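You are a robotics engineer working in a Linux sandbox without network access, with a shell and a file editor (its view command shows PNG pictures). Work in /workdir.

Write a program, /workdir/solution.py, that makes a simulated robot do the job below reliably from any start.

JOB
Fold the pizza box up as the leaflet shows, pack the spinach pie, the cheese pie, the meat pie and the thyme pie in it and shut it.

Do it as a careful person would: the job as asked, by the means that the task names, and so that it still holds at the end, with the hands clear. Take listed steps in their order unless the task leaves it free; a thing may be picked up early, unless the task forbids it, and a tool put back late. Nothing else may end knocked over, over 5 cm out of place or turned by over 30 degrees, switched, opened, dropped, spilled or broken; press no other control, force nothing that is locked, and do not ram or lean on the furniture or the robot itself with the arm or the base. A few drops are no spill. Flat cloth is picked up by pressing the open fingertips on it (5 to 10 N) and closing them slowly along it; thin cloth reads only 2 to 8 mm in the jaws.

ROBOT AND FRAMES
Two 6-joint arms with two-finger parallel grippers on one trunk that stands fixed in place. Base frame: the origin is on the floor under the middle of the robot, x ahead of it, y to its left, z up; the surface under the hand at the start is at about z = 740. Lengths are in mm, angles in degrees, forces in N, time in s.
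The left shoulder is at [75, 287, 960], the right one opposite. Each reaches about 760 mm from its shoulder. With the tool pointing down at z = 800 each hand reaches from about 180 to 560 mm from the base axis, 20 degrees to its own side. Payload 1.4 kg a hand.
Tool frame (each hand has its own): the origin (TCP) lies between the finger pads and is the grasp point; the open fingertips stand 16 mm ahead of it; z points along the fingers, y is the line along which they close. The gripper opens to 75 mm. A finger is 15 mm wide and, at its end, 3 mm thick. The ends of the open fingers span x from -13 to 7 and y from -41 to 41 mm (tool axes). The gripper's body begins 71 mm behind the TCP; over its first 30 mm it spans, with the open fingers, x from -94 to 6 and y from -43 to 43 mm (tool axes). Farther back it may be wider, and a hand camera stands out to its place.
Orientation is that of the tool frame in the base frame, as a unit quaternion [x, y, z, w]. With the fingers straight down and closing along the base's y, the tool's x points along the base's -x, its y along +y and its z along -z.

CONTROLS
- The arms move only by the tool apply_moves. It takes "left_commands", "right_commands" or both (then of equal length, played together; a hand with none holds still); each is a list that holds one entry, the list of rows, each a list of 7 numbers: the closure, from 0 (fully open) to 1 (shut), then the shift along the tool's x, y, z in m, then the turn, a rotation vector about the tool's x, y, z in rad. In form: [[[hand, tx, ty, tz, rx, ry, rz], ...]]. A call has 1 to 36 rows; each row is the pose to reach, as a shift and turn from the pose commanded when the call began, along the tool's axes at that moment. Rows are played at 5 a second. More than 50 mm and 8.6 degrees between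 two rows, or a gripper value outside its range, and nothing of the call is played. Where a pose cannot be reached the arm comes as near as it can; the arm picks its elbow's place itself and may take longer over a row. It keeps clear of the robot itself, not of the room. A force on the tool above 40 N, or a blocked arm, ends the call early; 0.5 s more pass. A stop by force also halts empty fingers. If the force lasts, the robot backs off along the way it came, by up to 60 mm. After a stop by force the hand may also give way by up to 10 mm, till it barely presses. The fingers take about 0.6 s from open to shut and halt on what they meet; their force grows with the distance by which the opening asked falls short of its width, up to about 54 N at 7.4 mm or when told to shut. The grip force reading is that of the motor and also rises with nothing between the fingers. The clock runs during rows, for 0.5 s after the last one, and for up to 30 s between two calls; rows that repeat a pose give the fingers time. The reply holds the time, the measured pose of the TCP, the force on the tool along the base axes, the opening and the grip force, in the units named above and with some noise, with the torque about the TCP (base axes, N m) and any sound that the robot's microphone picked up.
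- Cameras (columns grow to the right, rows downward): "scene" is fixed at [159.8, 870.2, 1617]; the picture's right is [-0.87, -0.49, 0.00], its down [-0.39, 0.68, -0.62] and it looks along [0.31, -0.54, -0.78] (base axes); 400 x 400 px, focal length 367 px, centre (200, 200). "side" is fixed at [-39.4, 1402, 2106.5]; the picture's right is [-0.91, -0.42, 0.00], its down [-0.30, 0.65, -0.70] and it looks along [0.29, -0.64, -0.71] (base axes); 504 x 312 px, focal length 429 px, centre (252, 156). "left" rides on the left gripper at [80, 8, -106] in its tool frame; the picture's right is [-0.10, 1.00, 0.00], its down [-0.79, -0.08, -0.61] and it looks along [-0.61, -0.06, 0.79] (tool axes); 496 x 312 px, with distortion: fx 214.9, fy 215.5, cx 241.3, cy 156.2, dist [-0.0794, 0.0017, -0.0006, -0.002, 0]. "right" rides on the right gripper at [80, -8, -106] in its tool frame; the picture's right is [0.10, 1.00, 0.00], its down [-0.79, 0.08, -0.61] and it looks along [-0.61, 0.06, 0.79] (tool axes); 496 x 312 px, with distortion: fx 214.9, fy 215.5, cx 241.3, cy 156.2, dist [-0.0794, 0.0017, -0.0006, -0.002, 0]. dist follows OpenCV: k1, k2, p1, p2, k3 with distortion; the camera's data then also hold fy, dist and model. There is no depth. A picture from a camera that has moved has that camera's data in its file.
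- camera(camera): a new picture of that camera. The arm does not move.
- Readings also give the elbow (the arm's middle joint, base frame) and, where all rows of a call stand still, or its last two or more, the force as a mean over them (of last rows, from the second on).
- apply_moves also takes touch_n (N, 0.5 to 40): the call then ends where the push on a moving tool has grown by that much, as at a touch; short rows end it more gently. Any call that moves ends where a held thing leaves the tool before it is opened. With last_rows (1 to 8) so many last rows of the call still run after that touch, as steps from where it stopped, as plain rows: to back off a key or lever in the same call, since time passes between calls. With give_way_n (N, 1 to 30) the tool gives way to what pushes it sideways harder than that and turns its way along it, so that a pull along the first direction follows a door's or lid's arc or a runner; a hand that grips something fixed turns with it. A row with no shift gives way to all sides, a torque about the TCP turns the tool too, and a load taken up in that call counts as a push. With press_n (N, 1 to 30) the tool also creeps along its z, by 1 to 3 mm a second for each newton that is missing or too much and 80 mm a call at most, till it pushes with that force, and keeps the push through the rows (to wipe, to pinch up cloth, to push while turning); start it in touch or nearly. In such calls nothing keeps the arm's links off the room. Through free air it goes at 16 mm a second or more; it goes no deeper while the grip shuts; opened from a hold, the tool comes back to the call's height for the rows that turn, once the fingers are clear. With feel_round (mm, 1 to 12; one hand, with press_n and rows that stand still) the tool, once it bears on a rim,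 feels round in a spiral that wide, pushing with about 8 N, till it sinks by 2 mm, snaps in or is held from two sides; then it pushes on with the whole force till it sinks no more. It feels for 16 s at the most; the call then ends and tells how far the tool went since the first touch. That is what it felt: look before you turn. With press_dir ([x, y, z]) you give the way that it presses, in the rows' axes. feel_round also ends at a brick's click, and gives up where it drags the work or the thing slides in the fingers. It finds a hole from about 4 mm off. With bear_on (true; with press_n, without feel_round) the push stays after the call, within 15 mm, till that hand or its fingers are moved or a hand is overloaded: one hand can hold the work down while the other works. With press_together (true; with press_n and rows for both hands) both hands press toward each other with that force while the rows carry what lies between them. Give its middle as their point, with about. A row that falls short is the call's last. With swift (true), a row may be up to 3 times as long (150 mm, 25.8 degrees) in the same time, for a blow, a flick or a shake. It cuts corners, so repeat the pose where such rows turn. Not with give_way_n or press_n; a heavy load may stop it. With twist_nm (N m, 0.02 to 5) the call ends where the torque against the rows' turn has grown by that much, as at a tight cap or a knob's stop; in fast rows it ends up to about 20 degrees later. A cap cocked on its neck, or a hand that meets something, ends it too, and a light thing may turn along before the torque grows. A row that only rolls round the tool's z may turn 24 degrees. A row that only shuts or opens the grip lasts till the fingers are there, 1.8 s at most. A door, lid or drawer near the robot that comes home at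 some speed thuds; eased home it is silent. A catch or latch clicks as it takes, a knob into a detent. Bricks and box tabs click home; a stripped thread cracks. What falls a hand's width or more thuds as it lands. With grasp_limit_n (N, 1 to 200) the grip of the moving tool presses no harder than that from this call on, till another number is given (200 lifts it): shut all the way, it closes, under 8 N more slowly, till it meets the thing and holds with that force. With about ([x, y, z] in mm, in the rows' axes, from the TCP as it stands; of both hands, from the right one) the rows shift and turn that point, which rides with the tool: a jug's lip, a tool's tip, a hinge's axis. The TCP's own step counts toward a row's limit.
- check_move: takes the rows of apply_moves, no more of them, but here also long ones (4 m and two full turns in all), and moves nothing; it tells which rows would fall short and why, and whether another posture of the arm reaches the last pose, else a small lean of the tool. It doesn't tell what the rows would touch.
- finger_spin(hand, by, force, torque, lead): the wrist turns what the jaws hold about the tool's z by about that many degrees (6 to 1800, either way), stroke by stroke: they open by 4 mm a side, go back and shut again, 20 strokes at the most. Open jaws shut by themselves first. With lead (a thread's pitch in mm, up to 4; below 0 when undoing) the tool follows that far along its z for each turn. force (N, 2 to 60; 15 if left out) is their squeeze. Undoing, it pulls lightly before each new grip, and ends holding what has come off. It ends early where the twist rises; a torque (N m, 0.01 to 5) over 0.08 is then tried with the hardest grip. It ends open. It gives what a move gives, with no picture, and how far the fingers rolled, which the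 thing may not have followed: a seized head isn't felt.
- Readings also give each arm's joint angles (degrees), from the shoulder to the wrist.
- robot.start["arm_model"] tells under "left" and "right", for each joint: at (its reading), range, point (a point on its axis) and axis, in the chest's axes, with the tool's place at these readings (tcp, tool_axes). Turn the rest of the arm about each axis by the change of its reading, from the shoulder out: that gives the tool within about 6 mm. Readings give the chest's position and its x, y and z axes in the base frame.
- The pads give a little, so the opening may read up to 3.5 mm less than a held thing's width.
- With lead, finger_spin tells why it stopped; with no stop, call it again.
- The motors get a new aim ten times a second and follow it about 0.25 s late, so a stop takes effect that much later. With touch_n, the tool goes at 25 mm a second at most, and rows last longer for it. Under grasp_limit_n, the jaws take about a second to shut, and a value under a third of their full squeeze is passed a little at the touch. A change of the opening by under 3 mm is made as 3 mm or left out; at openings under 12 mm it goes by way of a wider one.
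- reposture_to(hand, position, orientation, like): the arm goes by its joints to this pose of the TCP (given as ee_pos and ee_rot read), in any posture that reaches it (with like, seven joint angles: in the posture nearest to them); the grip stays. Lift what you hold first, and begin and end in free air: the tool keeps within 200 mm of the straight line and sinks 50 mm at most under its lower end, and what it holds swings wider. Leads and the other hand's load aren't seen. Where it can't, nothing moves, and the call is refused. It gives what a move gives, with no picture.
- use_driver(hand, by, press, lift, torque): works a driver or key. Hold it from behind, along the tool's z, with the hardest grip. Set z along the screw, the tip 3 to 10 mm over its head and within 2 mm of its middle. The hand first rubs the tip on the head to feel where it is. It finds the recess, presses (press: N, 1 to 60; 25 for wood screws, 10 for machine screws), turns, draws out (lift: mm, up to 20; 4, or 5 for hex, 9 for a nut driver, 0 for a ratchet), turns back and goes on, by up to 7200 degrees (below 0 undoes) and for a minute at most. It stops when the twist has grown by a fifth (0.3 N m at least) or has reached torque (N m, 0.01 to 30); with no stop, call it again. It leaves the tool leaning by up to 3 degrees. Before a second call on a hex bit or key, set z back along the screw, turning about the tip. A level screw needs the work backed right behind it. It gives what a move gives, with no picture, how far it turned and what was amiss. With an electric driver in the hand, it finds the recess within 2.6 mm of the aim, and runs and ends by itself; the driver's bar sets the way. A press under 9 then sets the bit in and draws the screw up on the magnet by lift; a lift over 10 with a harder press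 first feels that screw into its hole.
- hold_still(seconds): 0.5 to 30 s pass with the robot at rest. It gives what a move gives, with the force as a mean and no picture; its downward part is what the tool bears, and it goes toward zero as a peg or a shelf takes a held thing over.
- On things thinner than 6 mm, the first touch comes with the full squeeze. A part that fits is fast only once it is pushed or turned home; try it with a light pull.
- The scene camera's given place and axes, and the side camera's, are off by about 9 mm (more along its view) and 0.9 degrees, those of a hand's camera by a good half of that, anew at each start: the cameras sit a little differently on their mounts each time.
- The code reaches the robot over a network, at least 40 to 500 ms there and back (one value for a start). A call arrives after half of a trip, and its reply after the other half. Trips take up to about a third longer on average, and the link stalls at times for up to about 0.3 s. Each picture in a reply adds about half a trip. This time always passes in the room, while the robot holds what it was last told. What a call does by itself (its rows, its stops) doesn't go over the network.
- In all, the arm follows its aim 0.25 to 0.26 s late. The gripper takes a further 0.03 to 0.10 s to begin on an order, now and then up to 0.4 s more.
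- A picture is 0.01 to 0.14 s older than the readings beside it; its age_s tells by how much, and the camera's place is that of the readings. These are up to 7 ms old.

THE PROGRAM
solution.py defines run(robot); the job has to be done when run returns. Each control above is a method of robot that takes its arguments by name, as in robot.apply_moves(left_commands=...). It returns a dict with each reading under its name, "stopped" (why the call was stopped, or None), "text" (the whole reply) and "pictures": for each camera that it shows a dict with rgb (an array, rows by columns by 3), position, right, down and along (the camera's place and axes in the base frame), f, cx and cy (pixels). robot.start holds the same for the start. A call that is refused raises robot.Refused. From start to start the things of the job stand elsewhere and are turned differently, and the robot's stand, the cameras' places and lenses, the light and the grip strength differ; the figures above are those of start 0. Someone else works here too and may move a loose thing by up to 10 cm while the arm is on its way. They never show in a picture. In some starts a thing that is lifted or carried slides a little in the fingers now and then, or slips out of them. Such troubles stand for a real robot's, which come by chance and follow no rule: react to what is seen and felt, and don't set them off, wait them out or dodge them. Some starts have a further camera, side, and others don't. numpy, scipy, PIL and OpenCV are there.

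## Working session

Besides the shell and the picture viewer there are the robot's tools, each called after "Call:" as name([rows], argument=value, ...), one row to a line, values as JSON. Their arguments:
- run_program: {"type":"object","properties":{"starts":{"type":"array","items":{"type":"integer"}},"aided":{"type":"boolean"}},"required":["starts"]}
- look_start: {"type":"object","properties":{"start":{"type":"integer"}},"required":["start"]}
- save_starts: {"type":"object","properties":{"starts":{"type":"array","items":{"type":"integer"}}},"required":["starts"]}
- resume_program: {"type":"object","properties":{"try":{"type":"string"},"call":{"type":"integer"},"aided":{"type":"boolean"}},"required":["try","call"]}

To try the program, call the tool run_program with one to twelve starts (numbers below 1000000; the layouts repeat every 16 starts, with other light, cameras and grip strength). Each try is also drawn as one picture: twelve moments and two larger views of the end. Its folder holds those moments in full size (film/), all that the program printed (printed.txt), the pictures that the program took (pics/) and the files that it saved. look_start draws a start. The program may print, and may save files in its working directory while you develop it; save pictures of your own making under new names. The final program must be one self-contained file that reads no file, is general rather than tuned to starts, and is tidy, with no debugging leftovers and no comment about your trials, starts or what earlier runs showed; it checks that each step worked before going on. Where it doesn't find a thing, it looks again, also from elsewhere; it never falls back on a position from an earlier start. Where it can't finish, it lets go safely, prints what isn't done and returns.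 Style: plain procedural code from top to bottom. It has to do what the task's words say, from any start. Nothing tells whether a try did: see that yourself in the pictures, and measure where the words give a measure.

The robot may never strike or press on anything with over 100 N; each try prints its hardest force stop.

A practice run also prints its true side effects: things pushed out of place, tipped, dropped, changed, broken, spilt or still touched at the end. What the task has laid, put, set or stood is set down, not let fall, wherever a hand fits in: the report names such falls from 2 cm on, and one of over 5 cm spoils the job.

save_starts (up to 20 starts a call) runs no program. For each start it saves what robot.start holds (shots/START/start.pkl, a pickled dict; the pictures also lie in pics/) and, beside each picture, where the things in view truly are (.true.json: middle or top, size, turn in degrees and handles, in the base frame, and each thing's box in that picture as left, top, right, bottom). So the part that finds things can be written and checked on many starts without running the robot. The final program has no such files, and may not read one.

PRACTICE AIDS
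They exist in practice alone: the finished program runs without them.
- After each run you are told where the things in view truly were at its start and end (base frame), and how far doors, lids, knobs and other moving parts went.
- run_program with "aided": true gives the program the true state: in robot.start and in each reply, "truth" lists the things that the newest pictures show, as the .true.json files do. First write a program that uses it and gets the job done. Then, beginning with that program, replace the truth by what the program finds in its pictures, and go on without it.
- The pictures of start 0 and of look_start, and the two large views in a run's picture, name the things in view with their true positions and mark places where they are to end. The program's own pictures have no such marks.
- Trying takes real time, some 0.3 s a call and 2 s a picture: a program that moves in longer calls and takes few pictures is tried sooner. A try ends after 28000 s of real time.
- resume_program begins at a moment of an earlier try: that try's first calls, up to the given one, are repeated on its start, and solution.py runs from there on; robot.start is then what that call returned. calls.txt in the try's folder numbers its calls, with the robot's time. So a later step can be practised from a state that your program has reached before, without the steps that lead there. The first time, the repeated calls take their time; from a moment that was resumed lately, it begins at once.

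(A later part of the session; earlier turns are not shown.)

```bash
cd /workdir && sed -n 330,813p src/50_steps.py
```

```text
        DEBUG(job, site, 'stand')
        if further:
            press_flap(job, site, WIDTH[site.name] - depth)
            bend = 150
        follow(job, hand, [(p, R, job.grip[hand]) for p, R in way[::-2]], speed=25, spin=6.5, rest=0, sliding=True)
    follow(job, hand, [(*way[0], 55)], rest=3)
    follow(job, hand, [(way[0][0] + 45 * UP, way[0][1], 55)], speed=14)
    loosen(job, CREASE[site.name], 8, max(start, rest_angle(bend)) if held else start)
    for ear in (name for name in NAMES if PANELS[name][0] == site.name):
        loosen(job, CREASE[ear], 8, min(job.x[CREASE[ear]], -8 * (bend > 140)))
    unsettle(job, 6, 2)


def rest_angle(bend):
    """The angle that a crease springs back to after it has been held bent for some seconds."""
    return 0.63 * bend - 5


def raise_flap(job, name, least, place=None):
    """Works a flap up stage by stage, with the box kept near a place, till it stays at the least angle or more."""
    point, axis = np.array(PANELS[name][1:3])
    spots = [point * (1, 0.9) + out * np.array([-axis[1], axis[0]]) for out in (50, -110)]
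    for attempt in range(10):
        angle = job.x[CREASE[name]]
        if angle >= least:
            return
        least -= 2 * (angle > least - 10)
        if place:
            shift_box(job, place, [point * (1.25 if angle < 19 else 0.85, 1)])
        if angle < 19:
            deep = angle < 3.5 and attempt > 0
            site = pinning_site(job, name, *(((17,), 20, 70) if deep else ((45, 40, 35, 30, 22), 2, WIDTH[name])))
            site and pinch_flap(job, site, 24 if deep else 2)
        elif site := clamping_site(job, name, (62, 48, 42, 37, 33, 30, 22, 12)):
            stand_flap(job, site)
        if not site:
            raise Failed("the %s is out of reach" % name)
        angles = np.clip(job.x[CREASE[name]] + np.array([-30, 30]), 3, 85)
        survey(job, *spots, guesses=[[(CREASE[name], 8, angle)] for angle in angles])
        AFTER(job, name)
    raise Failed("the %s does not stay up" % name)


# ---------------------------------------------------------------- moving and holding the box

def room_at(job, place):
    """The room that the box would have there, to the tray and to whatever stands beyond it."""
    points = placed(panel_frames(np.r_[place, job.x[3:17]]), EDGE_PANEL, EDGE_POINT)
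    return min(job.far_limit - points[:, 0].max(), from_tray(job.tray, points) - 12)


def support_at(job, place, needs):
    """How far onto the table the box's middle strip and some further points (u, v) of it would lie there."""
    points = np.array([(-45, -100), (-45, 350), *needs])
    return (points @ turn(UP, place[2])[0, :2]).min() + place[0] - job.table_edge


def best_place(job, wish, needs):
    """The place nearest to the wish that the box can slide to."""
    now = job.x[:3]
    needed = min(0, room_at(job, now) - 2)
    steps = np.stack(np.meshgrid(np.arange(-120, 121, 8), np.arange(0, 300, 12), (-12, -6, 0, 6, 12)), -1).reshape(-1, 3)
    for step in sorted(steps, key=lambda step: np.linalg.norm(step * (2, 1, 6))):
        place = wish + step
        if support_at(job, place, needs) >= 12 and room_at(job, place) >= 0 and \
                all(room_at(job, now + share * (place - now)) >= needed for share in np.linspace(0.1, 0.9, 9)):
            return place
    return now.copy()


def wall_grip(place, u, v, side, rise, lean=0):
    B = turn(UP, place[2])
    R = B @ turn((1, 0, 0), -lean) @ tool_axes(-UP, (side, 0, 0))
    return B @ (u, v, 0) + (place[0], place[1], TABLE + 28 + rise) - R @ TIP, R


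def shift_box(job, wish, needs=()):
    """Slides the box by a standing side wall to the best place near the wish, or beside it after a setback."""
    wish = np.add(wish, ((0.0, 0, 0), (0, 0, 0), (14, 36, -2), (-6, -30, 4))[job.setbacks % 4])
    for _ in range(3):
        goal = best_place(job, wish, needs)
        if np.linalg.norm((goal - job.x[:3]) * (1, 0.6, 4)) < 16 and support_at(job, job.x[:3], needs) > 2:
            return
        styles = [(name, v, side) for v in (40, 0, 70, -40) for name in ("near side", "far side") for side in (1, -1)
                  if job.x[CREASE[name]] > 45]

        def poses_of(style):
            u = PANELS[style[0]][1][0]
            return [(*wall_grip(place, u, *style[1:], rise), 56) for place in (job.x[:3], goal) for rise in (50, 0)]

        style = choose(job, "left", styles, poses_of)
        if style is None:
            raise Failed("no wall to slide the box by is in reach")
        name, v, side = style
        u = PANELS[name][1][0]
        top = u + np.sign(u) * 30 * np.cos(np.radians(job.x[CREASE[name]]))
        travel(job, "left", *wall_grip(job.x[:3], top, v, side, 55), 56)
        recheck(job, "left")
        start = job.x[:3].copy()
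        follow(job, "left", [(*wall_grip(start, top, v, side, 0), 56)], grasp_limit_n=40)
        follow(job, "left", [(*wall_grip(start, u, v, side, 0), 0)], rest=6)
        if 0.8 < opening_of(job, "left") < 6:
            follow(job, "left", [(*wall_grip(start + share * (goal - start), u, v, side, 4), 0)
                                 for share in np.linspace(0, 1, 9)], speed=8, spin=2)
            settle(job, "left", *wall_grip(goal, u, v, side, 2), 0, within=3)
            for index in range(3):
                loosen(job, index, 0.1, goal[index])
        p, R = aimed_pose(job, "left")
        follow(job, "left", [(p, R, 56)], rest=3)
        follow(job, "left", [(p + 55 * UP, R, 56)], speed=14)
        unsettle(job, 6, 2)
        loosen(job, CREASE[name], 2)
        survey(job, (0, 30))
        LOGP('shift', style, goal, job.x[:3])


def hold_box(job, hand, spots, way, leans, newtons, height=3):
    """Presses the box down with both fingertips of a hand, which point this many degrees from its u axis."""
    ahead = heading(job) @ turn(UP, way)[:, 0]

    def poses_of(style):
        R = tool_axes(rising(ahead, style[1] - 90), style[2] * cross(UP, ahead))
        return [(at(job, *style[0], height + rise) - R @ TIP, R, 36) for rise in (70, 0)]

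    style = choose(job, hand, [(spot, lean, side) for spot in spots for lean in leans for side in (1, -1)], poses_of, 15)
    if style is None:
        raise Failed("the %s hand finds no place to hold the box" % hand)
    above, (p, R, _) = poses_of(style)
    travel(job, hand, *above)
    recheck(job, hand)
    follow(job, hand, [(p + 5 * UP, R, 36)], speed=12, rest=0)
    follow(job, hand, [(p - 5 * UP, R, 36)], speed=3, rest=0)
    for _ in range(3):
        follow(job, hand, [(*pressing(job, hand, p, R, newtons, p + R @ TIP), 36)], rest=2)
        if force_on(job, hand)[2] > 0.7 * newtons:
            return [above, (p + 6 * UP, R, 36)]
        p = p - 5 * UP
    raise Failed("the %s hand does not find the box under it" % hand)


def facing_from(job, hand, u, v):
    """The direction from an arm's foot to a point of the box, in degrees from its u axis."""
    away = (at(job, u, v, 0) - job.arm[hand].points[0]) @ heading(job)
    return np.degrees(np.arctan2(away[1], away[0]))


def let_go(job, hand, hold):
    follow(job, hand, hold[::-1], speed=12)
    unsettle(job, 2, 0.5)


# ---------------------------------------------------------------- the ears

def ear_grip(job, name, style, angle, rise):
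    """The pose with the jaws round an ear that is bent by this angle, and the wrist near its crease."""
    (u, v), (side, slant, _) = np.sign(PANELS[name][1]), style
    lean = 30 * np.cos(np.radians(job.x[CREASE[PANELS[name][0]]])) * max(0, 1 - angle / 60)
    way = heading(job) @ (-u * np.sin(np.radians(angle)), v * np.cos(np.radians(angle)), 0)
    R = tool_axes(rising(way, slant - 90), side * cross(way, UP))
    return at(job, u * (96.5 + lean), v * 98.3, 33 + rise) + 46 * way - R @ TIP, R


def fold_ear(job, name, bend=146):
    """Takes an ear between the jaws and turns it about its crease, far enough for it to stay square."""
    ear, wall = CREASE[name], CREASE[PANELS[name][0]]

    def poses_of(style):
        first = max(job.x[ear], -10) + style[2]
        return [(*ear_grip(job, name, style, angle, rise), 40) for angle, rise in ((first, 50), (first, 0), (50, 0), (100, 0), (bend, 0))]

    style = choose(job, "left", [(*grip, lead) for lead in (0, 15, 28) for grip in ((1, 0), (-1, 24), (-1, 12), (-1, 0))], poses_of, 12)
    if style is None:
        raise Failed("the %s is out of reach" % name)
    travel(job, "left", *poses_of(style)[0][:2], 75)
    recheck(job, "left", [[(ear, 6, job.x[ear] + change)] for change in (-18, 18)])
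    first = max(job.x[ear], -10) + style[2]
    wide = min(75, 44 + 1.4 * (first - job.x[ear]))
    follow(job, "left", [(*ear_grip(job, name, style, first, rise), wide) for rise in (45, 0)], grasp_limit_n=22)
    follow(job, "left", [(*ear_grip(job, name, style, first, 0), 0)], rest=7)
    held = 0.8 < opening_of(job, "left") < 6
    if held:
        follow(job, "left", [(*ear_grip(job, name, style, angle, 0), 0) for angle in np.linspace(first, bend, 24)], spin=7.5, rest=40)
        LOGP(name, style, '%.0f' % first, opening_of(job, "left"))
        held = 0.8 < opening_of(job, "left") < 6 and np.abs(job.aim["left"] - job.q["left"]).max() < 12
        first = rest_angle(bend)
        follow(job, "left", [(*ear_grip(job, name, style, angle, 0), 0) for angle in np.linspace(bend, first, 10)], spin=7.5)
        loosen(job, ear, 3, first)
    follow(job, "left", [(*ear_grip(job, name, style, first, 0), 26)], rest=3)
    follow(job, "left", [(*ear_grip(job, name, style, first, 50), 26)], speed=14)
    loosen(job, wall, 1.5, min(job.x[wall], 91) if held else job.x[wall])
    unsettle(job, 3, 1)
    observe(job, "left", "scene", guesses=[[(ear, 10, angle)] for angle in ((20, 55) if held else (-25, 0, 25, 55))])
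    if job.x[ear] < 70:
        raise Failed("the %s does not stay in" % name)


# ---------------------------------------------------------------- the front wall

def toward(degrees):
    """The direction of a panel, inward and upward, that has been turned this far up from lying flat."""
    return np.array([-np.cos(np.radians(degrees)), np.sin(np.radians(degrees))])


def stage(tip, force, tilt, opening):
    """The pushing fingertip's place and force (inward, up) from the front crease, the hand's tilt and its opening."""
    return SimpleNamespace(tip=np.array(tip, float), force=np.array(force, float), tilt=tilt, opening=opening)


def lifting_stage(front):
    bent = min(front / 16, 1)
    wall = front + 15 * bent
    face = max(wall, 65)
    edge = 53.2 * toward(front) + 6.7 * toward(front + 8 * bent) + 52 * toward(wall)
    force = bent * 2.3 * toward((front + wall) / 2 + 90) - 1.5 * unit(edge)
    return stage(edge - min(17, edge[1] - 3) * toward(face) - 2 * toward(face + 90), force, -40, 0)


def leaning_stage(tip, force, tilt):
    """A stage with the outer fingertip against the upright front wall."""
    return stage(tip, force, tilt, (tip[0] + HALF_CARD) / np.cos(np.radians(tilt)))


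def between(a, b):
    count = int(max(np.linalg.norm(b.tip - a.tip) / 5, abs(b.opening - a.opening) / 3.2, np.linalg.norm(b.force - a.force) / 2, 1))
    return [stage(*(x + (y - x) * (i + 1) / count for x, y in zip(vars(a).values(), vars(b).values()))) for i in range(count)]


def rolling_pose(job, style, stage, back=0.0):
    """The hand's pose at a stage of the roll, its push and the point where that acts."""
    along, side, swing = style
    crease, out = hinge(job, "front", along)
    point = crease + (back - stage.tip[0]) * out + stage.tip[1] * UP
    p, R = jaws(out, side, stage.tilt, point, stage.opening)
    lean = turn(out, swing)
    return point + lean @ (p - point), lean @ R, stage.force[1] * UP - stage.force[0] * out, point


def clamp_side(job):
    """Holds the near wall upright, and the box down by it, with the left hand. Gives the way out."""
    hand, u = "left", PANELS["near side"][1][0]
    top = u - 30 * np.cos(np.radians(job.x[CREASE["near side"]]))

    def poses_of(style):
        return [(*wall_grip(job.x[:3], top, style[0], 1, rise, style[1]), 50) for rise in (60, 0)]

    style = choose(job, hand, [(v, lean) for lean in (14, 7, 0) for v in (45, 60, 25)], poses_of, 15)
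    if style is None:
        raise Failed("the near wall is out of reach")
    travel(job, hand, *poses_of(style)[0])
    recheck(job, hand)
    above, low = poses_of(style)
    follow(job, hand, [low], grasp_limit_n=200)
    p, R = wall_grip(job.x[:3], u, style[0], 1, 0, style[1])
    R = heading(job) @ turn((0, 1, 0), 2) @ heading(job).T @ R
    follow(job, hand, [(p, R, 0)], rest=6)
    if not 0.5 < opening_of(job, hand) < 6:
        raise Failed("the left hand does not find the near wall")
    loosen(job, CREASE["near side"], 1, 90)
    unsettle(job, 4, 1.5)
    return [above, (p, R, 50), (p, R, 50), (p, R, 0)]


def arch_stage(outer_tip, push):
    """A stage with the wide open jaws astride a front wall that is half rolled."""
    return stage(outer_tip + 75 * toward(130), (push, 0), -50, 75)


def get_under(job, style, first, hold):
    """Tips the box up by the left hand's hold, and slips the right fingertips under the edge of its flat front."""
    hand = "right"
    p, R = rolling_pose(job, style, first, 18)[:2]
    follow(job, hand, [(p + 20 * UP, R, 0)])
    touch_down(job, hand, p - (p + R @ TIP)[2] * UP + (TABLE + 2.8) * UP, R, 0, 2.8)
    p, R = hold[-1][:2]
    tip, pivot = turn(heading(job)[:, 0], -5), at(job, 0, 110, 0)
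    follow(job, "left", [(pivot + tip @ (p - pivot) + 8 * UP, tip @ R, 0)], speed=6, spin=2, rest=2)
    under = rolling_pose(job, style, first, -2)[:2]
    follow(job, hand, [(*under, 0)], speed=6)
    settle(job, hand, *under, 0, within=2)


def roll_through(job, style, stages):
    way = []
    for step in (step for a, b in zip(stages, stages[1:]) for step in between(a, b)):
        p, R, force, point = rolling_pose(job, style, step)
        way.append((*bearing(job, "right", p, R, force, point), step.opening))
    follow(job, "right", way, speed=14, spin=5, rest=2, sliding=True, grasp_limit_n=200)
    TELL(job, 'plan %s %.0f' % (to_box(job, point)[1:], step.opening), "right", 'front top inner fs')


def roll_front(job, hold):
    """Lifts the front wall by the edge of its inner wall and rolls that over the ears. Gives the hand's style."""
    hand = "right"
    front, bent = job.x[CREASE["front"]], job.x[CREASE["top"]] + job.x[CREASE["inner"]]
    lift = [lifting_stage(angle) for angle in np.arange(7, 52, 4.0) if angle >= min(front - 8, 40)]
    over = [stage((-32, 82), (2.4, 0.3), -40, 25), stage((-16, 83), (2.2, 0), -40, 45), stage((0, 84), (2.2, 0), -40, 56),
            stage((10, 84), (5, -0.5), -40, 56), stage((18, 81), (6.5, -2.5), -40, 56), stage((26, 75), (4.5, -3.5), -40, 56)]
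    if bent > 48:
        lift, over = [arch_stage((-40, 28), 0)], [arch_stage((-20, 32), 4), arch_stage((-1.5, 32), 7)]
    down = [stage((27, 66), (2.5, -4.5), -40, 56), stage((25, 56), (1.5, -7), -40, 54), stage((24, 46), (1.5, -9), -36, 48),
            leaning_stage((30, 40), (4, -9), -26), leaning_stage((31, 33), (4, -7), -16), leaning_stage((29, 23), (3, -4), -5),
            leaning_stage((28, 9), (2, -3), 0)]

    def poses_of(style):
        return [(*rolling_pose(job, style, stage)[:2], stage.opening) for stage in lift[::3] + over + down]

    styles = [(along, side, swing) for swing in (0, 15, 28) for along in (0, 22, -22) for side in (1, -1)]
    style = choose(job, hand, styles, poses_of, 8)
    LOGP('roll', style, front, bent, style and ease(job, hand, poses_of(style)))
    if style is None:
        raise Failed("the front wall is out of reach")
    p, R = rolling_pose(job, style, lift[0], 18)[:2]
    travel(job, hand, p + 70 * UP, R, lift[0].opening)
    recheck(job, hand)
    if front < 12:
        get_under(job, style, lift[0], hold)
    else:
        follow(job, hand, [(*rolling_pose(job, style, lift[0], 18)[:2], lift[0].opening)])
    p, R = hold[-1][:2]
    follow(job, "left", [(p, R, 0), (*bearing(job, "left", p, R, -24 * UP, p + R @ TIP), 0)], speed=6, spin=2, rest=2)
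    roll_through(job, style, lift[:1] + lift + over)
    roll_through(job, style, over[-1:] + down)
    keep(job, 'down')
    return style


def latch_front(job, style):
    """Squeezes the rolled front wall low down, and pushes it down between the pads for its tabs to click home."""
    hand = "right"
    for attempt in range(3):
        if opening_of(job, hand) > 12:
            pushes = [leaning_stage((28, 9), (2, -newtons), 0) for newtons in (3, 11 + 2 * attempt)]
            roll_through(job, style, pushes[:1] + pushes)
            roll_through(job, style, pushes[::-1] + [leaning_stage((9, 9), (1, 0), 0)])
        follow(job, hand, [(*pose(job, hand), job.grip[hand])], speed=14, sliding=True)
        move_jaws(job, hand, 0, 6, grasp_limit_n=200, sliding=True)
        TELL(job, 'squeezed', hand, 'front top inner')
        if 6 < opening_of(job, hand) < 12:
            move_jaws(job, hand, 0, 7, grasp_limit_n=22, sliding=True)
            resume(job, hand)
            p, R = aimed_pose(job, hand)
            follow(job, hand, [(*pressing(job, hand, p, R, 28, p + R @ TIP), 0)], rest=5, speed=4, sliding=True)
            TELL(job, 'pushed', hand, 'front top inner')
        if job.clicks >= 2 or opening_of(job, hand) <= 6:
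            break
    follow(job, hand, [(*pose(job, hand), 0)], speed=14, sliding=True)
    resume(job, hand)
    move_jaws(job, hand, 34, 3)
    p, R = aimed_pose(job, hand)
    follow(job, hand, [(p + 30 * UP, R, 34), (p + 68 * UP - 4 * heading(job)[:, 1], lean_back(job, hand, p, 10) @ R, 34)])


# ---------------------------------------------------------------- the lid

def lid_point(job, back, lid, local):
    """Where a point of the lid, given as on the flat blank, is at these angles of the back wall and the lid."""
    box = job.x[BOX].copy()
    box[CREASE["back"]], box[CREASE["lid"]] = back, lid
    return placed(panel_frames(box), [NAMES.index("lid")], np.array([local], float))[0]


def raise_back(job):
    """Takes the lid by a wing and swings it up till the back wall stands."""
    hand = "left"

    def top(style):
        return min(92, style[2][1] + 70)

    def grip(style, angle, rise=0.0):
        name, v, leans = style
        R = heading(job) @ turn((1, 0, 0), np.interp(angle, (0, top(style)), leans)) @ tool_axes(-UP, (1, 0, 0))
        return lid_point(job, angle, 0, (PANELS[name][1][0], v, 19)) - R @ (TIP + (0, 0, rise)), R

    def poses_of(style):
        return [(*grip(style, angle, rise), 40) for angle, rise in ((0, 50), (0, 0), (45, 0), (top(style), 0), (44, 55))]

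    styles = [(name, v, (first, last)) for last in (26, 20, 14, 7, 0) for first in (-12, 0)
              for name in ("near wing", "far wing") for v in (270, 245)]
    style = choose(job, hand, styles, poses_of, 5)
    if style is None:
        raise Failed("the lid's wings are out of reach")
    travel(job, hand, *grip(style, 0, 50), 40)
    recheck(job, hand)
    follow(job, hand, [(*grip(style, 0), 40)], grasp_limit_n=20)
    follow(job, hand, [(*grip(style, 0), 0)], rest=6)
    if not 0.8 < opening_of(job, hand) < 6:
        raise Failed("the left hand does not find the lid's wing")
    follow(job, hand, [(*grip(style, angle), 0) for angle in np.linspace(0, top(style), 19)], speed=18, spin=6, rest=45)
    TELL(job, 'back 90 %s' % (style,), hand, 'back lid fw nw flap')
    follow(job, hand, [(*grip(style, angle), 0) for angle in np.linspace(top(style), 44, 9)], speed=18, spin=6)
    follow(job, hand, [(*grip(style, 44), 30)], rest=3)
    follow(job, hand, [(*grip(style, 44, 55), 30)], speed=14)
    loosen(job, CREASE["back"], 6, 30)
    loosen(job, CREASE["lid"], 4, -1)


def poking_pose(job, style, inward, height):
    """The right hand's shut fingers, pointing into the box, with their end at a place from the front crease."""
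    along, side, lean, swing = style
    crease, out = hinge(job, "front", along)
    ahead = turn(UP, -swing) @ -out
    R = tool_axes(rising(ahead, lean - 90), side * rising(ahead, lean))
    return crease - inward * out + height * UP - R @ TIP, R


def guard_front(job):
    """Sets the right fingertips before the front wall, so that the box can't slide away."""
    styles = [(0, side, lean, swing) for lean in (62, 55) for swing in (10, 25) for side in (1, -1)]
    style = choose(job, "right", styles, lambda style: [(*poking_pose(job, style, *place), 0) for place in
                                                        ((-40, 85), (-4, 42), (22, 61))], 12)
    if style is None:
        raise Failed("the front wall is out of reach")
    travel(job, "right", *poking_pose(job, style, -40, 85), 0)
    recheck(job, "right")
    follow(job, "right", [(*poking_pose(job, style, -14, 42), 0)], grasp_limit_n=200)
    settle(job, "right", *poking_pose(job, style, -14, 42), 0, within=1.5)
    aim, axes = aimed_pose(job, "right")
    follow(job, "right", [(aim + 9 * heading(job)[:, 1], axes, 0)], speed=5)
    LOGP('guard', style)
    return style


def shut_lid(job, guard):
    """Pushes the lid over from behind with the fingertips, tucks its flap in and presses it home."""
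    hand = "left"
    start = job.x[CREASE["back"]], min(job.x[CREASE["lid"]], 60)

    def push(style, back, lid, off=0.0):
        out, lean = np.array(style) * np.interp(lid, (35, 72), (1, 0.4))
        behind = heading(job)[:, 1]
        R = heading(job) @ turn((0, 1, 0), -out) @ turn((1, 0, 0), -lean) @ tool_axes(-UP, (0, 1, 0))
        slope = max(back + lid, 105 - lean)
        edge = lid_point(job, back, lid, (0, 349.7, -HALF_CARD))
        across = np.interp(slope, (90, 150), (3.5, 1.5)) * rising(behind, slope - 90) + off * behind
        return edge - np.interp(lid, (20, 75), (25, 36)) * rising(behind, slope) + across - R @ TIP, R

    def pressed(lid, newtons):
        p, R = push(style, 90, lid)
        return (*bearing(job, hand, p, R, -newtons * UP, p + R @ TIP), 0)

    first = list(np.linspace(start, (90, max(6, start[1])), 10))
    first += [(90, lid) for lid in (*range(14, 70, 6), 73.5) if lid > start[1]]
    style = choose(job, hand, [(out, lean) for lean in (20, 12) for out in (28, 40)],
                   lambda style: [(*push(style, *angles, 25), 0) for angles in first[:1]])
    if style is None:
        raise Failed("the lid is out of reach")
    p, R = push(style, *start, 25)
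    travel(job, hand, p + 70 * UP, R, 0)
    follow(job, hand, [(p, R, 0)], grasp_limit_n=200)
    follow(job, hand, [(*push(style, *angles), 0) for angles in first], speed=14)
    settle(job, hand, *push(style, 90, 73.5), 0, within=1.5)
    TELL(job, 'lid 73.5 %s' % (style,), hand, 'back lid fw nw flap ns fs')
    keep(job, 'rests')
    follow(job, "right", [(*poking_pose(job, guard, *place), 0) for place in ((-12, 42), (-12, 74))], speed=8)
    settle(job, "right", *poking_pose(job, guard, -12, 74), 0, within=1.5)
    nudge(job, "right", 27 * heading(job)[:, 1])
    settle(job, "right", *poking_pose(job, guard, 15, 74), 0, tries=1, within=2)
    TELL(job, 'poked', 'right', 'back lid flap')
    nudge(job, hand, push(style, 90, 76)[0] - push(style, 90, 73.5)[0])
    nudge(job, "right", -9 * UP - 2 * heading(job)[:, 1])
    nudge(job, hand, push(style, 90, 80)[0] - push(style, 90, 76)[0])
    TELL(job, 'lid in', hand, 'back lid flap')
    follow(job, "right", [(*poking_pose(job, guard, *place), 0) for place in ((-15, 66), (-50, 85))], speed=8)
    follow(job, hand, [pressed(lid, 3) for lid in (85, 88, 90)], speed=4)
    TELL(job, 'lid 90', hand, 'back lid fw nw flap')
    follow(job, hand, [pressed(90, 9)], speed=5, rest=65)
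    p, R = push(style, 90, 90)
    follow(job, hand, [(p + 8 * UP, R, 0)], speed=5)
    follow(job, hand, [(p + 80 * UP, R, 0)])
    loosen(job, CREASE["back"], 2, 88)
    loosen(job, CREASE["lid"], 3, 91)
    unsettle(job, 4, 1)


def look_at_lid(job):
    """Looks at the box from well above it. Tells if the lid is down."""
    back, lid = CREASE["back"], CREASE["lid"]
    loosen(job, back, 1)
    loosen(job, lid, 3)
    survey(job, (0, 0), way=0, distance=360, guesses=[[(back, 6, a), (lid, 8, b)] for a, b in ((85, 72), (70, 45))])
    park(job, "left")
    return job.x[back] + job.x[lid] > 176.5
```

```bash
cd /workdir && cat src/70_job.py src/75_run.py src/80_dev.py; cat m1.py; cat ec.py
```

```text
# ---------------------------------------------------------------- the job

WALL_PLACE, FAR_WALL_PLACE, FRONT_PLACE = (398, 230, 2), (380, 230, 2), (385, 120, 6)
EARS = ("near back ear", "far back ear", "far front ear", "near front ear")


def find_blank(job):
    """Finds the flat blank, and learns from looking at it how the left arm truly stands."""
    job.x[:3] = 430, 200, 0
    for spot in (None, (430, 250), (400, 450), (480, 50)):
        if spot:
            park(job, "right")
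            view_from(job, "left", level(spot, 0), 420)
        views = look(job, "scene", "left") if spot else look(job, "scene")
        place, score = max((find_box(job, view) for view in views), key=lambda found: found[1])
        fit = supposing(job, views, list(zip(range(3), (30, 30, 4), place)))
        if score > 0.4 and fit.share > 0.5:
            break
    else:
        raise Failed("the blank is not to be found")
    job.x, job.P = fit.x, fit.P
    calibrate(job, "left", [(0, 60, 330, 0, 0), (0, 200, 300, 50, 0), (0, -60, 300, -60, 0),
                            (-40, 30, 260, -90, 10), (-40, 30, 260, 90, 10)])
    job.far_limit = placed(panel_frames(job.x[BOX]), EDGE_PANEL, EDGE_POINT)[:, 0].max() + 55


def make_room(job):
    park(job, "left")
    calibrate(job, "right", [(0, -150, 330, 0, 0), (0, -170, 280, 40, 10)])
    locate_tray(job)
    feel_table_edge(job)
    park(job, "left")
    clear_tray(job)
    park(job, "right")


def raise_sides(job):
    first, second = ("near side", "far side") if job.x[0] >= 400 else ("far side", "near side")
    raise_flap(job, first, 50)
    for name in (second, first):
        raise_flap(job, name, *((84, FAR_WALL_PLACE) if name == "far side" else (68, WALL_PLACE)))


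def fold_ears(job):
    shift_box(job, WALL_PLACE)
    survey(job, (0, 200), way=90)
    calibrate(job, "right", [(0, -120, 330, 0, 0), (0, -150, 280, -60, 0), (0, -120, 280, 50, 10), (0, -60, 260, -50, 20)])
    for u, swing, names in ((-62, 0, EARS[:3]), (62, 15, EARS[3:])):
        names = [name for name in names if job.x[CREASE[name]] < 70]
        if names:
            hold = hold_box(job, "right", [(u, -195)], facing_from(job, "right", u, -195) + swing, (34, 25), 16)
            for name in names:
                fold_ear(job, name)
            survey(job, (0, 100), way=0)
            let_go(job, "right", hold)
    park(job, "right")


def check_front(job):
    for name, angle in (("front", 89.5), ("top", 84), ("inner", 95), ("near side", 89), ("far side", 89)):
        loosen(job, CREASE[name], 1, angle)
    survey(job, (0, -60), way=0, guesses=[
        [(CREASE[name], 10, angle) for name, angle in zip(("front", "top", "inner"), angles)]
        for angles in ((5, 3, 3), (50, 3, 3), (50, 55, 45), (50, 30, 85))])
    if job.x[CREASE["front"]] < 80:
        raise Failed("the front wall does not stay rolled over")


def fold_front(job):
    shift_box(job, FRONT_PLACE)
    if job.x[CREASE["front"]] < 80:
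        hold = clamp_side(job)
        latch_front(job, roll_front(job, hold))
        park(job, "right")
        let_go(job, "left", hold)
    for v in (-92, -95, -89):
        check_front(job)
        park(job, "left")
        hold = hold_box(job, "right", [(0, v), (-25, v)], 81, (8, 16, 24), 28, 56)
        TELL(job, 'ridge', 'right', 'front top inner')
        let_go(job, "right", hold)
        park(job, "right")
        if job.clicks >= 2:
            break
    check_front(job)


def raise_lid_flaps(job):
    survey(job, (0, 250))
    for name in ("near wing", "far wing", "flap"):
        raise_flap(job, name, 81, FRONT_PLACE)


def raise_back_wall(job):
    shift_box(job, FRONT_PLACE)
    park(job, "left")
    hold = hold_box(job, "right", [(45, 0), (30, 0), (10, 0), (0, -20)], 88, (35, 28), 13)
    raise_back(job)
    let_go(job, "right", hold)
    park(job, "right")
    survey(job, (0, 200), way=0, distance=330, guesses=[[(CREASE["back"], 6, angle)] for angle in (5, 48)])
    if job.x[CREASE["back"]] < 12:
        raise Failed("the back wall does not stay up")


def pack_pies(job):
    park(job, "left")
    for name in PIES:
        pack_pie(job, name)
    park(job, "right")


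def shut_box(job):
    survey(job, (0, 200), way=0, distance=330)
    shut_lid(job, guard_front(job))
    park(job, "right")
    if not look_at_lid(job):
        raise Failed("the lid is not shut")


def check_lid(job):
    if not look_at_lid(job):
        shut_box(job)


def tidy_up(job):
    park(job, "left")
    return_tray(job)
    park(job, "right")


def back_off(job):
    """Lets go of whatever the hands hold, lifts them clear and looks again."""
    for hand in HANDS[::-1]:
        try:
            resume(job, hand)
            p, R = aimed_pose(job, hand)
            if p[2] < TABLE + 130:
                move_jaws(job, hand, min(opening_of(job, hand) + 20, 75), 4)
                follow(job, hand, [(p + 30 * UP, R, job.grip[hand]), (p + 80 * UP, lean_back(job, hand, p, 12) @ R, job.grip[hand])])
            park(job, hand)
        except (Failed, job.robot.Refused) as trouble:
            print("The %s hand could not draw back: %s." % (hand, trouble))
    unsettle(job, 8, 3)
    observe(job, "scene", "left")


STEPS = [("find the blank", find_blank), ("make room", make_room), ("raise the side walls", raise_sides),
         ("fold the ears in", fold_ears), ("roll the front wall over", fold_front),
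         ("raise the lid's wings and flap", raise_lid_flaps), ("raise the back wall", raise_back_wall),
         ("pack the pies", pack_pies), ("shut the lid", shut_box)]


def attempt(job, words, step):
    """Does a step, drawing back and trying anew where it goes wrong. Tells if it got done."""
    for job.setbacks in range(4):
        try:
            step(job)
            DONE(job, words)
            return True
        except (Failed, job.robot.Refused) as trouble:
            print("Could not %s: %s." % (words, str(trouble).splitlines()[0]))
            FAILED(job, trouble)
            back_off(job)
            TELL(job, 'backed off')
    return False


def run(robot):
    job = begin(robot)
    undone = []
    for words, step in STEPS:
        if undone or not attempt(job, words, step):
            undone.append(words)
    if not attempt(job, "put the tray back", tidy_up):
        undone.append("put the tray back")
    if STEPS[-1][0] not in undone and not attempt(job, "keep the lid shut", check_lid):
        undone.append("keep the lid shut")
    print("Not done: %s." % "; ".join(undone) if undone else "The box is folded, packed and shut.")
# ---- development aids
import pickle, os
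np.set_printoptions(precision=1,suppress=True,linewidth=220)
TRUE_NAME={'pizza box '+a:b for a,b in {'left side':'near side','right side':'far side','left front ear':'near front ear','right front ear':'far front ear','left back ear':'near back ear','right back ear':'far back ear','front wall':'front','wall top':'top','inner wall':'inner','back wall':'back','lid':'lid','left lid wing':'near wing','right lid wing':'far wing','lid flap':'flap'}.items()}
SHORT={n:(''.join(w[0] for w in n.split()) if ' ' in n else n) for n in NAMES}
LOG=[]
def true_text(reply,skip0=True):
    T=reply.get('truth') or []
    return ' '.join(f"{SHORT[TRUE_NAME[t['name']]]}={t['now']:.1f}" for t in T if t['name'] in TRUE_NAME and (abs(t['now'])>0.6 or not skip0))+' |'+' '.join(f" {t['centre']} {t['yaw']} tilt {t['tilt']}" for t in T if t['name']=='pizza box')
class Spy:
    def __init__(s,robot): s.r=robot; s.start=robot.start; s.Refused=robot.Refused; s.n=0; s.last=robot.start; s.job=None; s.truth={}; s.aided='truth' in robot.start
    def __getattr__(s,name):
        def call(**kw):
            o=getattr(s.r,name)(**kw); s.n+=1
            if name=='camera':
                for t in o.get('truth') or []: s.truth[t['name']]=t
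                LOG.append(dict(n=s.n,cam=kw['camera'],pic={**o['pictures'][kw['camera']],'rgb':cv2.imencode('.png',o['pictures'][kw['camera']]['rgb'])[1]},read={k:v for k,v in s.last.items() if k not in('pictures','text')},truth=o.get('truth'),x=None if s.job is None else s.job.x.copy(),P=None if s.job is None else s.job.P.astype(np.float32)))
                s.cam=o
            elif 'left_ee_pos' in o:
                s.last=o
                extra=[l for l in o['text'].split('\n') if l.split(':')[0] not in o or 'sound' in l or 'heard' in l]
                if o['stopped'] or extra: print('   #%d'%s.n,(o['stopped'] or '').split(';')[0][11:],*extra)
            return o
        return call
def spy_begin(robot,state=None):
    spy=Spy(robot)
    if state is None: job=begin(spy)
    else:
        job=SimpleNamespace(**pickle.load(open(state,'rb'))); job.robot=spy; spy.n=job.n; spy.last=job.reading
    if isinstance(job.tray,tuple): job.tray=np.r_[job.tray[0][:2],np.degrees(np.arctan2(job.tray[1][1,0],job.tray[1][0,0]))]
    spy.job=job; job.setbacks=0
    return job
def keep(job,tag=''):
    d={k:v for k,v in vars(job).items() if k!='robot'}; d['n']=job.robot.n; d['reading']={k:v for k,v in job.reading.items() if k!='pictures'}
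    pickle.dump(d,open(f'state_{job.robot.n}.pkl','wb')); print('== kept',job.robot.n,tag)
def dump(): pickle.dump(LOG,open('log.pkl','wb'))
def to_box(job,p): return (p-[job.x[0],job.x[1],TABLE])@turn(UP,job.x[2])
def tell(job,hand,tag='',cam=None):
    p,R=pose(job,hand); a,Ra=aimed_pose(job,hand); o=job.reading; B=turn(UP,job.x[2])
    g=o[hand+'_opening']/2
    s=f"#{job.robot.n} {tag} tips {to_box(job,p+R@[2,-g,16])} {to_box(job,p+R@[2,g,16])} lag {(p-a)@B} {to_vector(R@Ra.T)@B} F {np.array(o.get(hand+'_mean force',o[hand+'_wrist_force']))@B} op {2*g} {o[hand+'_grip_force']}"
    if cam:
        look(job,cam); s+=' T: '+true_text(job.robot.cam)
    print(s)
def est(job): return str(job.x[:3])+' '+' '.join(f"{SHORT[n]}={job.x[i]:.0f}" for n,i in CREASE.items() if abs(job.x[i])>0.6)


MOVES=[]
_play=play
def play(job,hand,steps,**o):
    s=_play(job,hand,steps,**o)
    MOVES.append(dict(x=job.x.copy(),n=job.robot.n,hand=hand,aim=steps[-1][0].copy(),q=job.q[hand].copy(),stop=s,read={k:v for k,v in job.reading.items() if k not in('pictures','text','truth')}))
    return s
def dump(): pickle.dump(LOG,open('log.pkl','wb')); pickle.dump(MOVES,open('moves.pkl','wb'))
def truth_of(job,name):
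    if not job.robot.aided: return np.nan
    for cam in('scene','left','right'):
        look(job,cam)
        for t in job.robot.cam.get('truth') or []:
            if TRUE_NAME.get(t['name'])==name: return t['now']
    return np.nan
def LOGP(*a,when=True):
    if when: print(*a)
def DEBUG(job,site,tag):
    h=site.hand; o=opening_of(job,h); p,R=pose(job,h)
    print(f"  #{job.robot.n} {SHORT[site.name]} {tag} {site.along},{site.side} tilt {np.degrees(np.arcsin(R[2,1]*site.side)):.0f}/{site.tilt} op {o:.1f}",end='')
def AFTER(job,name):
    t=truth_of(job,name); print(f' -> est {job.x[CREASE[name]]:.0f} true {t:.0f} at {job.x[:3]} sh {job.share:.2f}'+(' BAD' if abs(t-job.x[CREASE[name]])>8 else ''))
def TRUE(job,*names):
    return ' '.join(w for w in all_truth(job).split('|')[0].split() if w.split('=')[0] in [SHORT[n] for n in names])
def cheat(job,cams=('scene','left')):
    for cam in cams:
        look(job,cam)
        for t in job.robot.cam.get('truth') or []:
            if t['name'] in TRUE_NAME: loosen(job,CREASE[TRUE_NAME[t['name']]],1,t['now'])
def all_truth(job,cams=('scene','left')):
    T={}
    for cam in cams if job.robot.aided else ():
        look(job,cam)
        for t in job.robot.cam.get('truth') or []: T[t['name']]=t
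    return true_text({'truth':list(T.values())})
def TELL(job,tag,hand=None,only=None):
    if hand:
        p,R=pose(job,hand); a,Ra=aimed_pose(job,hand); B=heading(job); T=dict(w.split('=') for w in all_truth(job,('scene',hand)).split('|')[0].split())
        print(f"#{job.robot.n} {tag} tip {to_box(job,p+R@(TIP+(0,np.sign(R[:,1]@B[:,1])*opening_of(job,hand)/2,0)))} lag {np.round((p-a)@B).astype(int)} F {np.round(force_on(job,hand)@B).astype(int)} op {opening_of(job,hand)} T:",' '.join(f'{k}={float(T[k]):.0f}' for k in only.split() if k in T))
    else: print(f'#{job.robot.n}',tag,'est',est(job),'sh %.2f\n      T:'%job.share,re.sub(r'\.\d','',all_truth(job)))
def dev_tray(job):
    look(job,'scene'); P=np.array([t['centre'] for n,t in {**{t['name']:t for t in job.robot.start.get('truth') or []},**job.robot.truth}.items() if n.endswith(' pie')])
    c=P.mean(0); z=(((P-c)[:,:2]@[1,1j])**4).sum(); job.tray=np.r_[c[:2],np.degrees(np.angle(-z))/4]; print('tray',len(P),c)
def resumed(robot):
    import glob
    for f in sorted(glob.glob('/workdir/runs/*/state_*.pkl'))[::-1][:400]:
        r=pickle.load(open(f,'rb'))['reading']
        if abs(r['time']-robot.start['time'])<28 and np.abs(np.array(r['left_ee_pos'])-robot.start['left_ee_pos']).max()<1.5 and np.abs(np.array(r['right_ee_pos'])-robot.start['right_ee_pos']).max()<1.5:
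            print('state',f); return spy_begin(robot,f)
    raise Exception('no state')
import traceback,time,sys
FIRST,LAST=0,99
done=[]
def DONE(job,words):
    k=([w for w,_ in STEPS0]+["put the tray back",words]).index(words)
    if k>1: TELL(job,words)
    keep(job,'%d t=%.0f'%(k,job.reading['time'])); done.append(k)
    if k>=LAST: raise SystemExit
def FAILED(job,e):
    print("FAILED",str(e)[:150],[(f.name) for f in traceback.extract_tb(e.__traceback__)][1:]); done.append('F(%s)'%str(e)[:40])
    if 'DRY' in globals() and not os.environ.get('RETRY'): raise SystemExit
    keep(job,'failed')
STEPS0=list(STEPS); _run=run; _begin=begin
def begin(robot):
    if isinstance(robot,Spy): return _begin(robot)
    return spy_begin(robot) if FIRST==0 or 'DRY' in globals() else resumed(robot)
def run(robot):
    out=sys.stdout
    if 'DRY' not in globals(): sys.stdout=open('log.txt','w',buffering=1); STEPS[:]=STEPS0[FIRST:]
    try: _run(robot)
    except SystemExit: pass
    finally:
        dump(); sys.stdout=out
        if 'DRY' not in globals(): print(*done)
import sys
def TT(job,tag):
    T=dict(w.split('=') for w in all_truth(job,('scene','right')).split('|')[0].split())
    p,R=pose(job,'right'); B=heading(job)
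    tip=to_box(job,p+R@(TIP+(0,np.sign(R[:,1]@B[:,1])*opening_of(job,'right')/2,0)))
    print('#%d %s tip %.0f %.0f F %s op %.0f'%(job.robot.n,tag,tip[1]+101.6,tip[2]-1.5,np.round(force_on(job,'right')@B).astype(int)[1:],opening_of(job,'right')),' '.join(f'{k}={T[k]}' for k in 'front top inner ns fs nfe ffe'.split() if k in T))
def roll_through(job, style, stages):
    for k,(a,b) in enumerate(zip(stages,stages[1:])):
        way=[]
        for step in between(a,b):
            p, R, force, point = rolling_pose(job, style, step)
            way.append((*bearing(job, "right", p, R, force, point), step.opening))
        follow(job, "right", way, speed=14, spin=5, rest=0, sliding=True, grasp_limit_n=200)
        if b.tip[0] in (10,) or b.tip[0]>5 and 30<b.tip[1]<70: TT(job,'%d,%d'%tuple(b.tip))
        if b.tip[0]==10: job.stuff=(style,); keep(job)
def run(robot):
    job=resumed(robot)
    shift_box(job, FRONT_PLACE)
    hold = clamp_side(job)
    style=roll_front(job, hold)
    dump()
```

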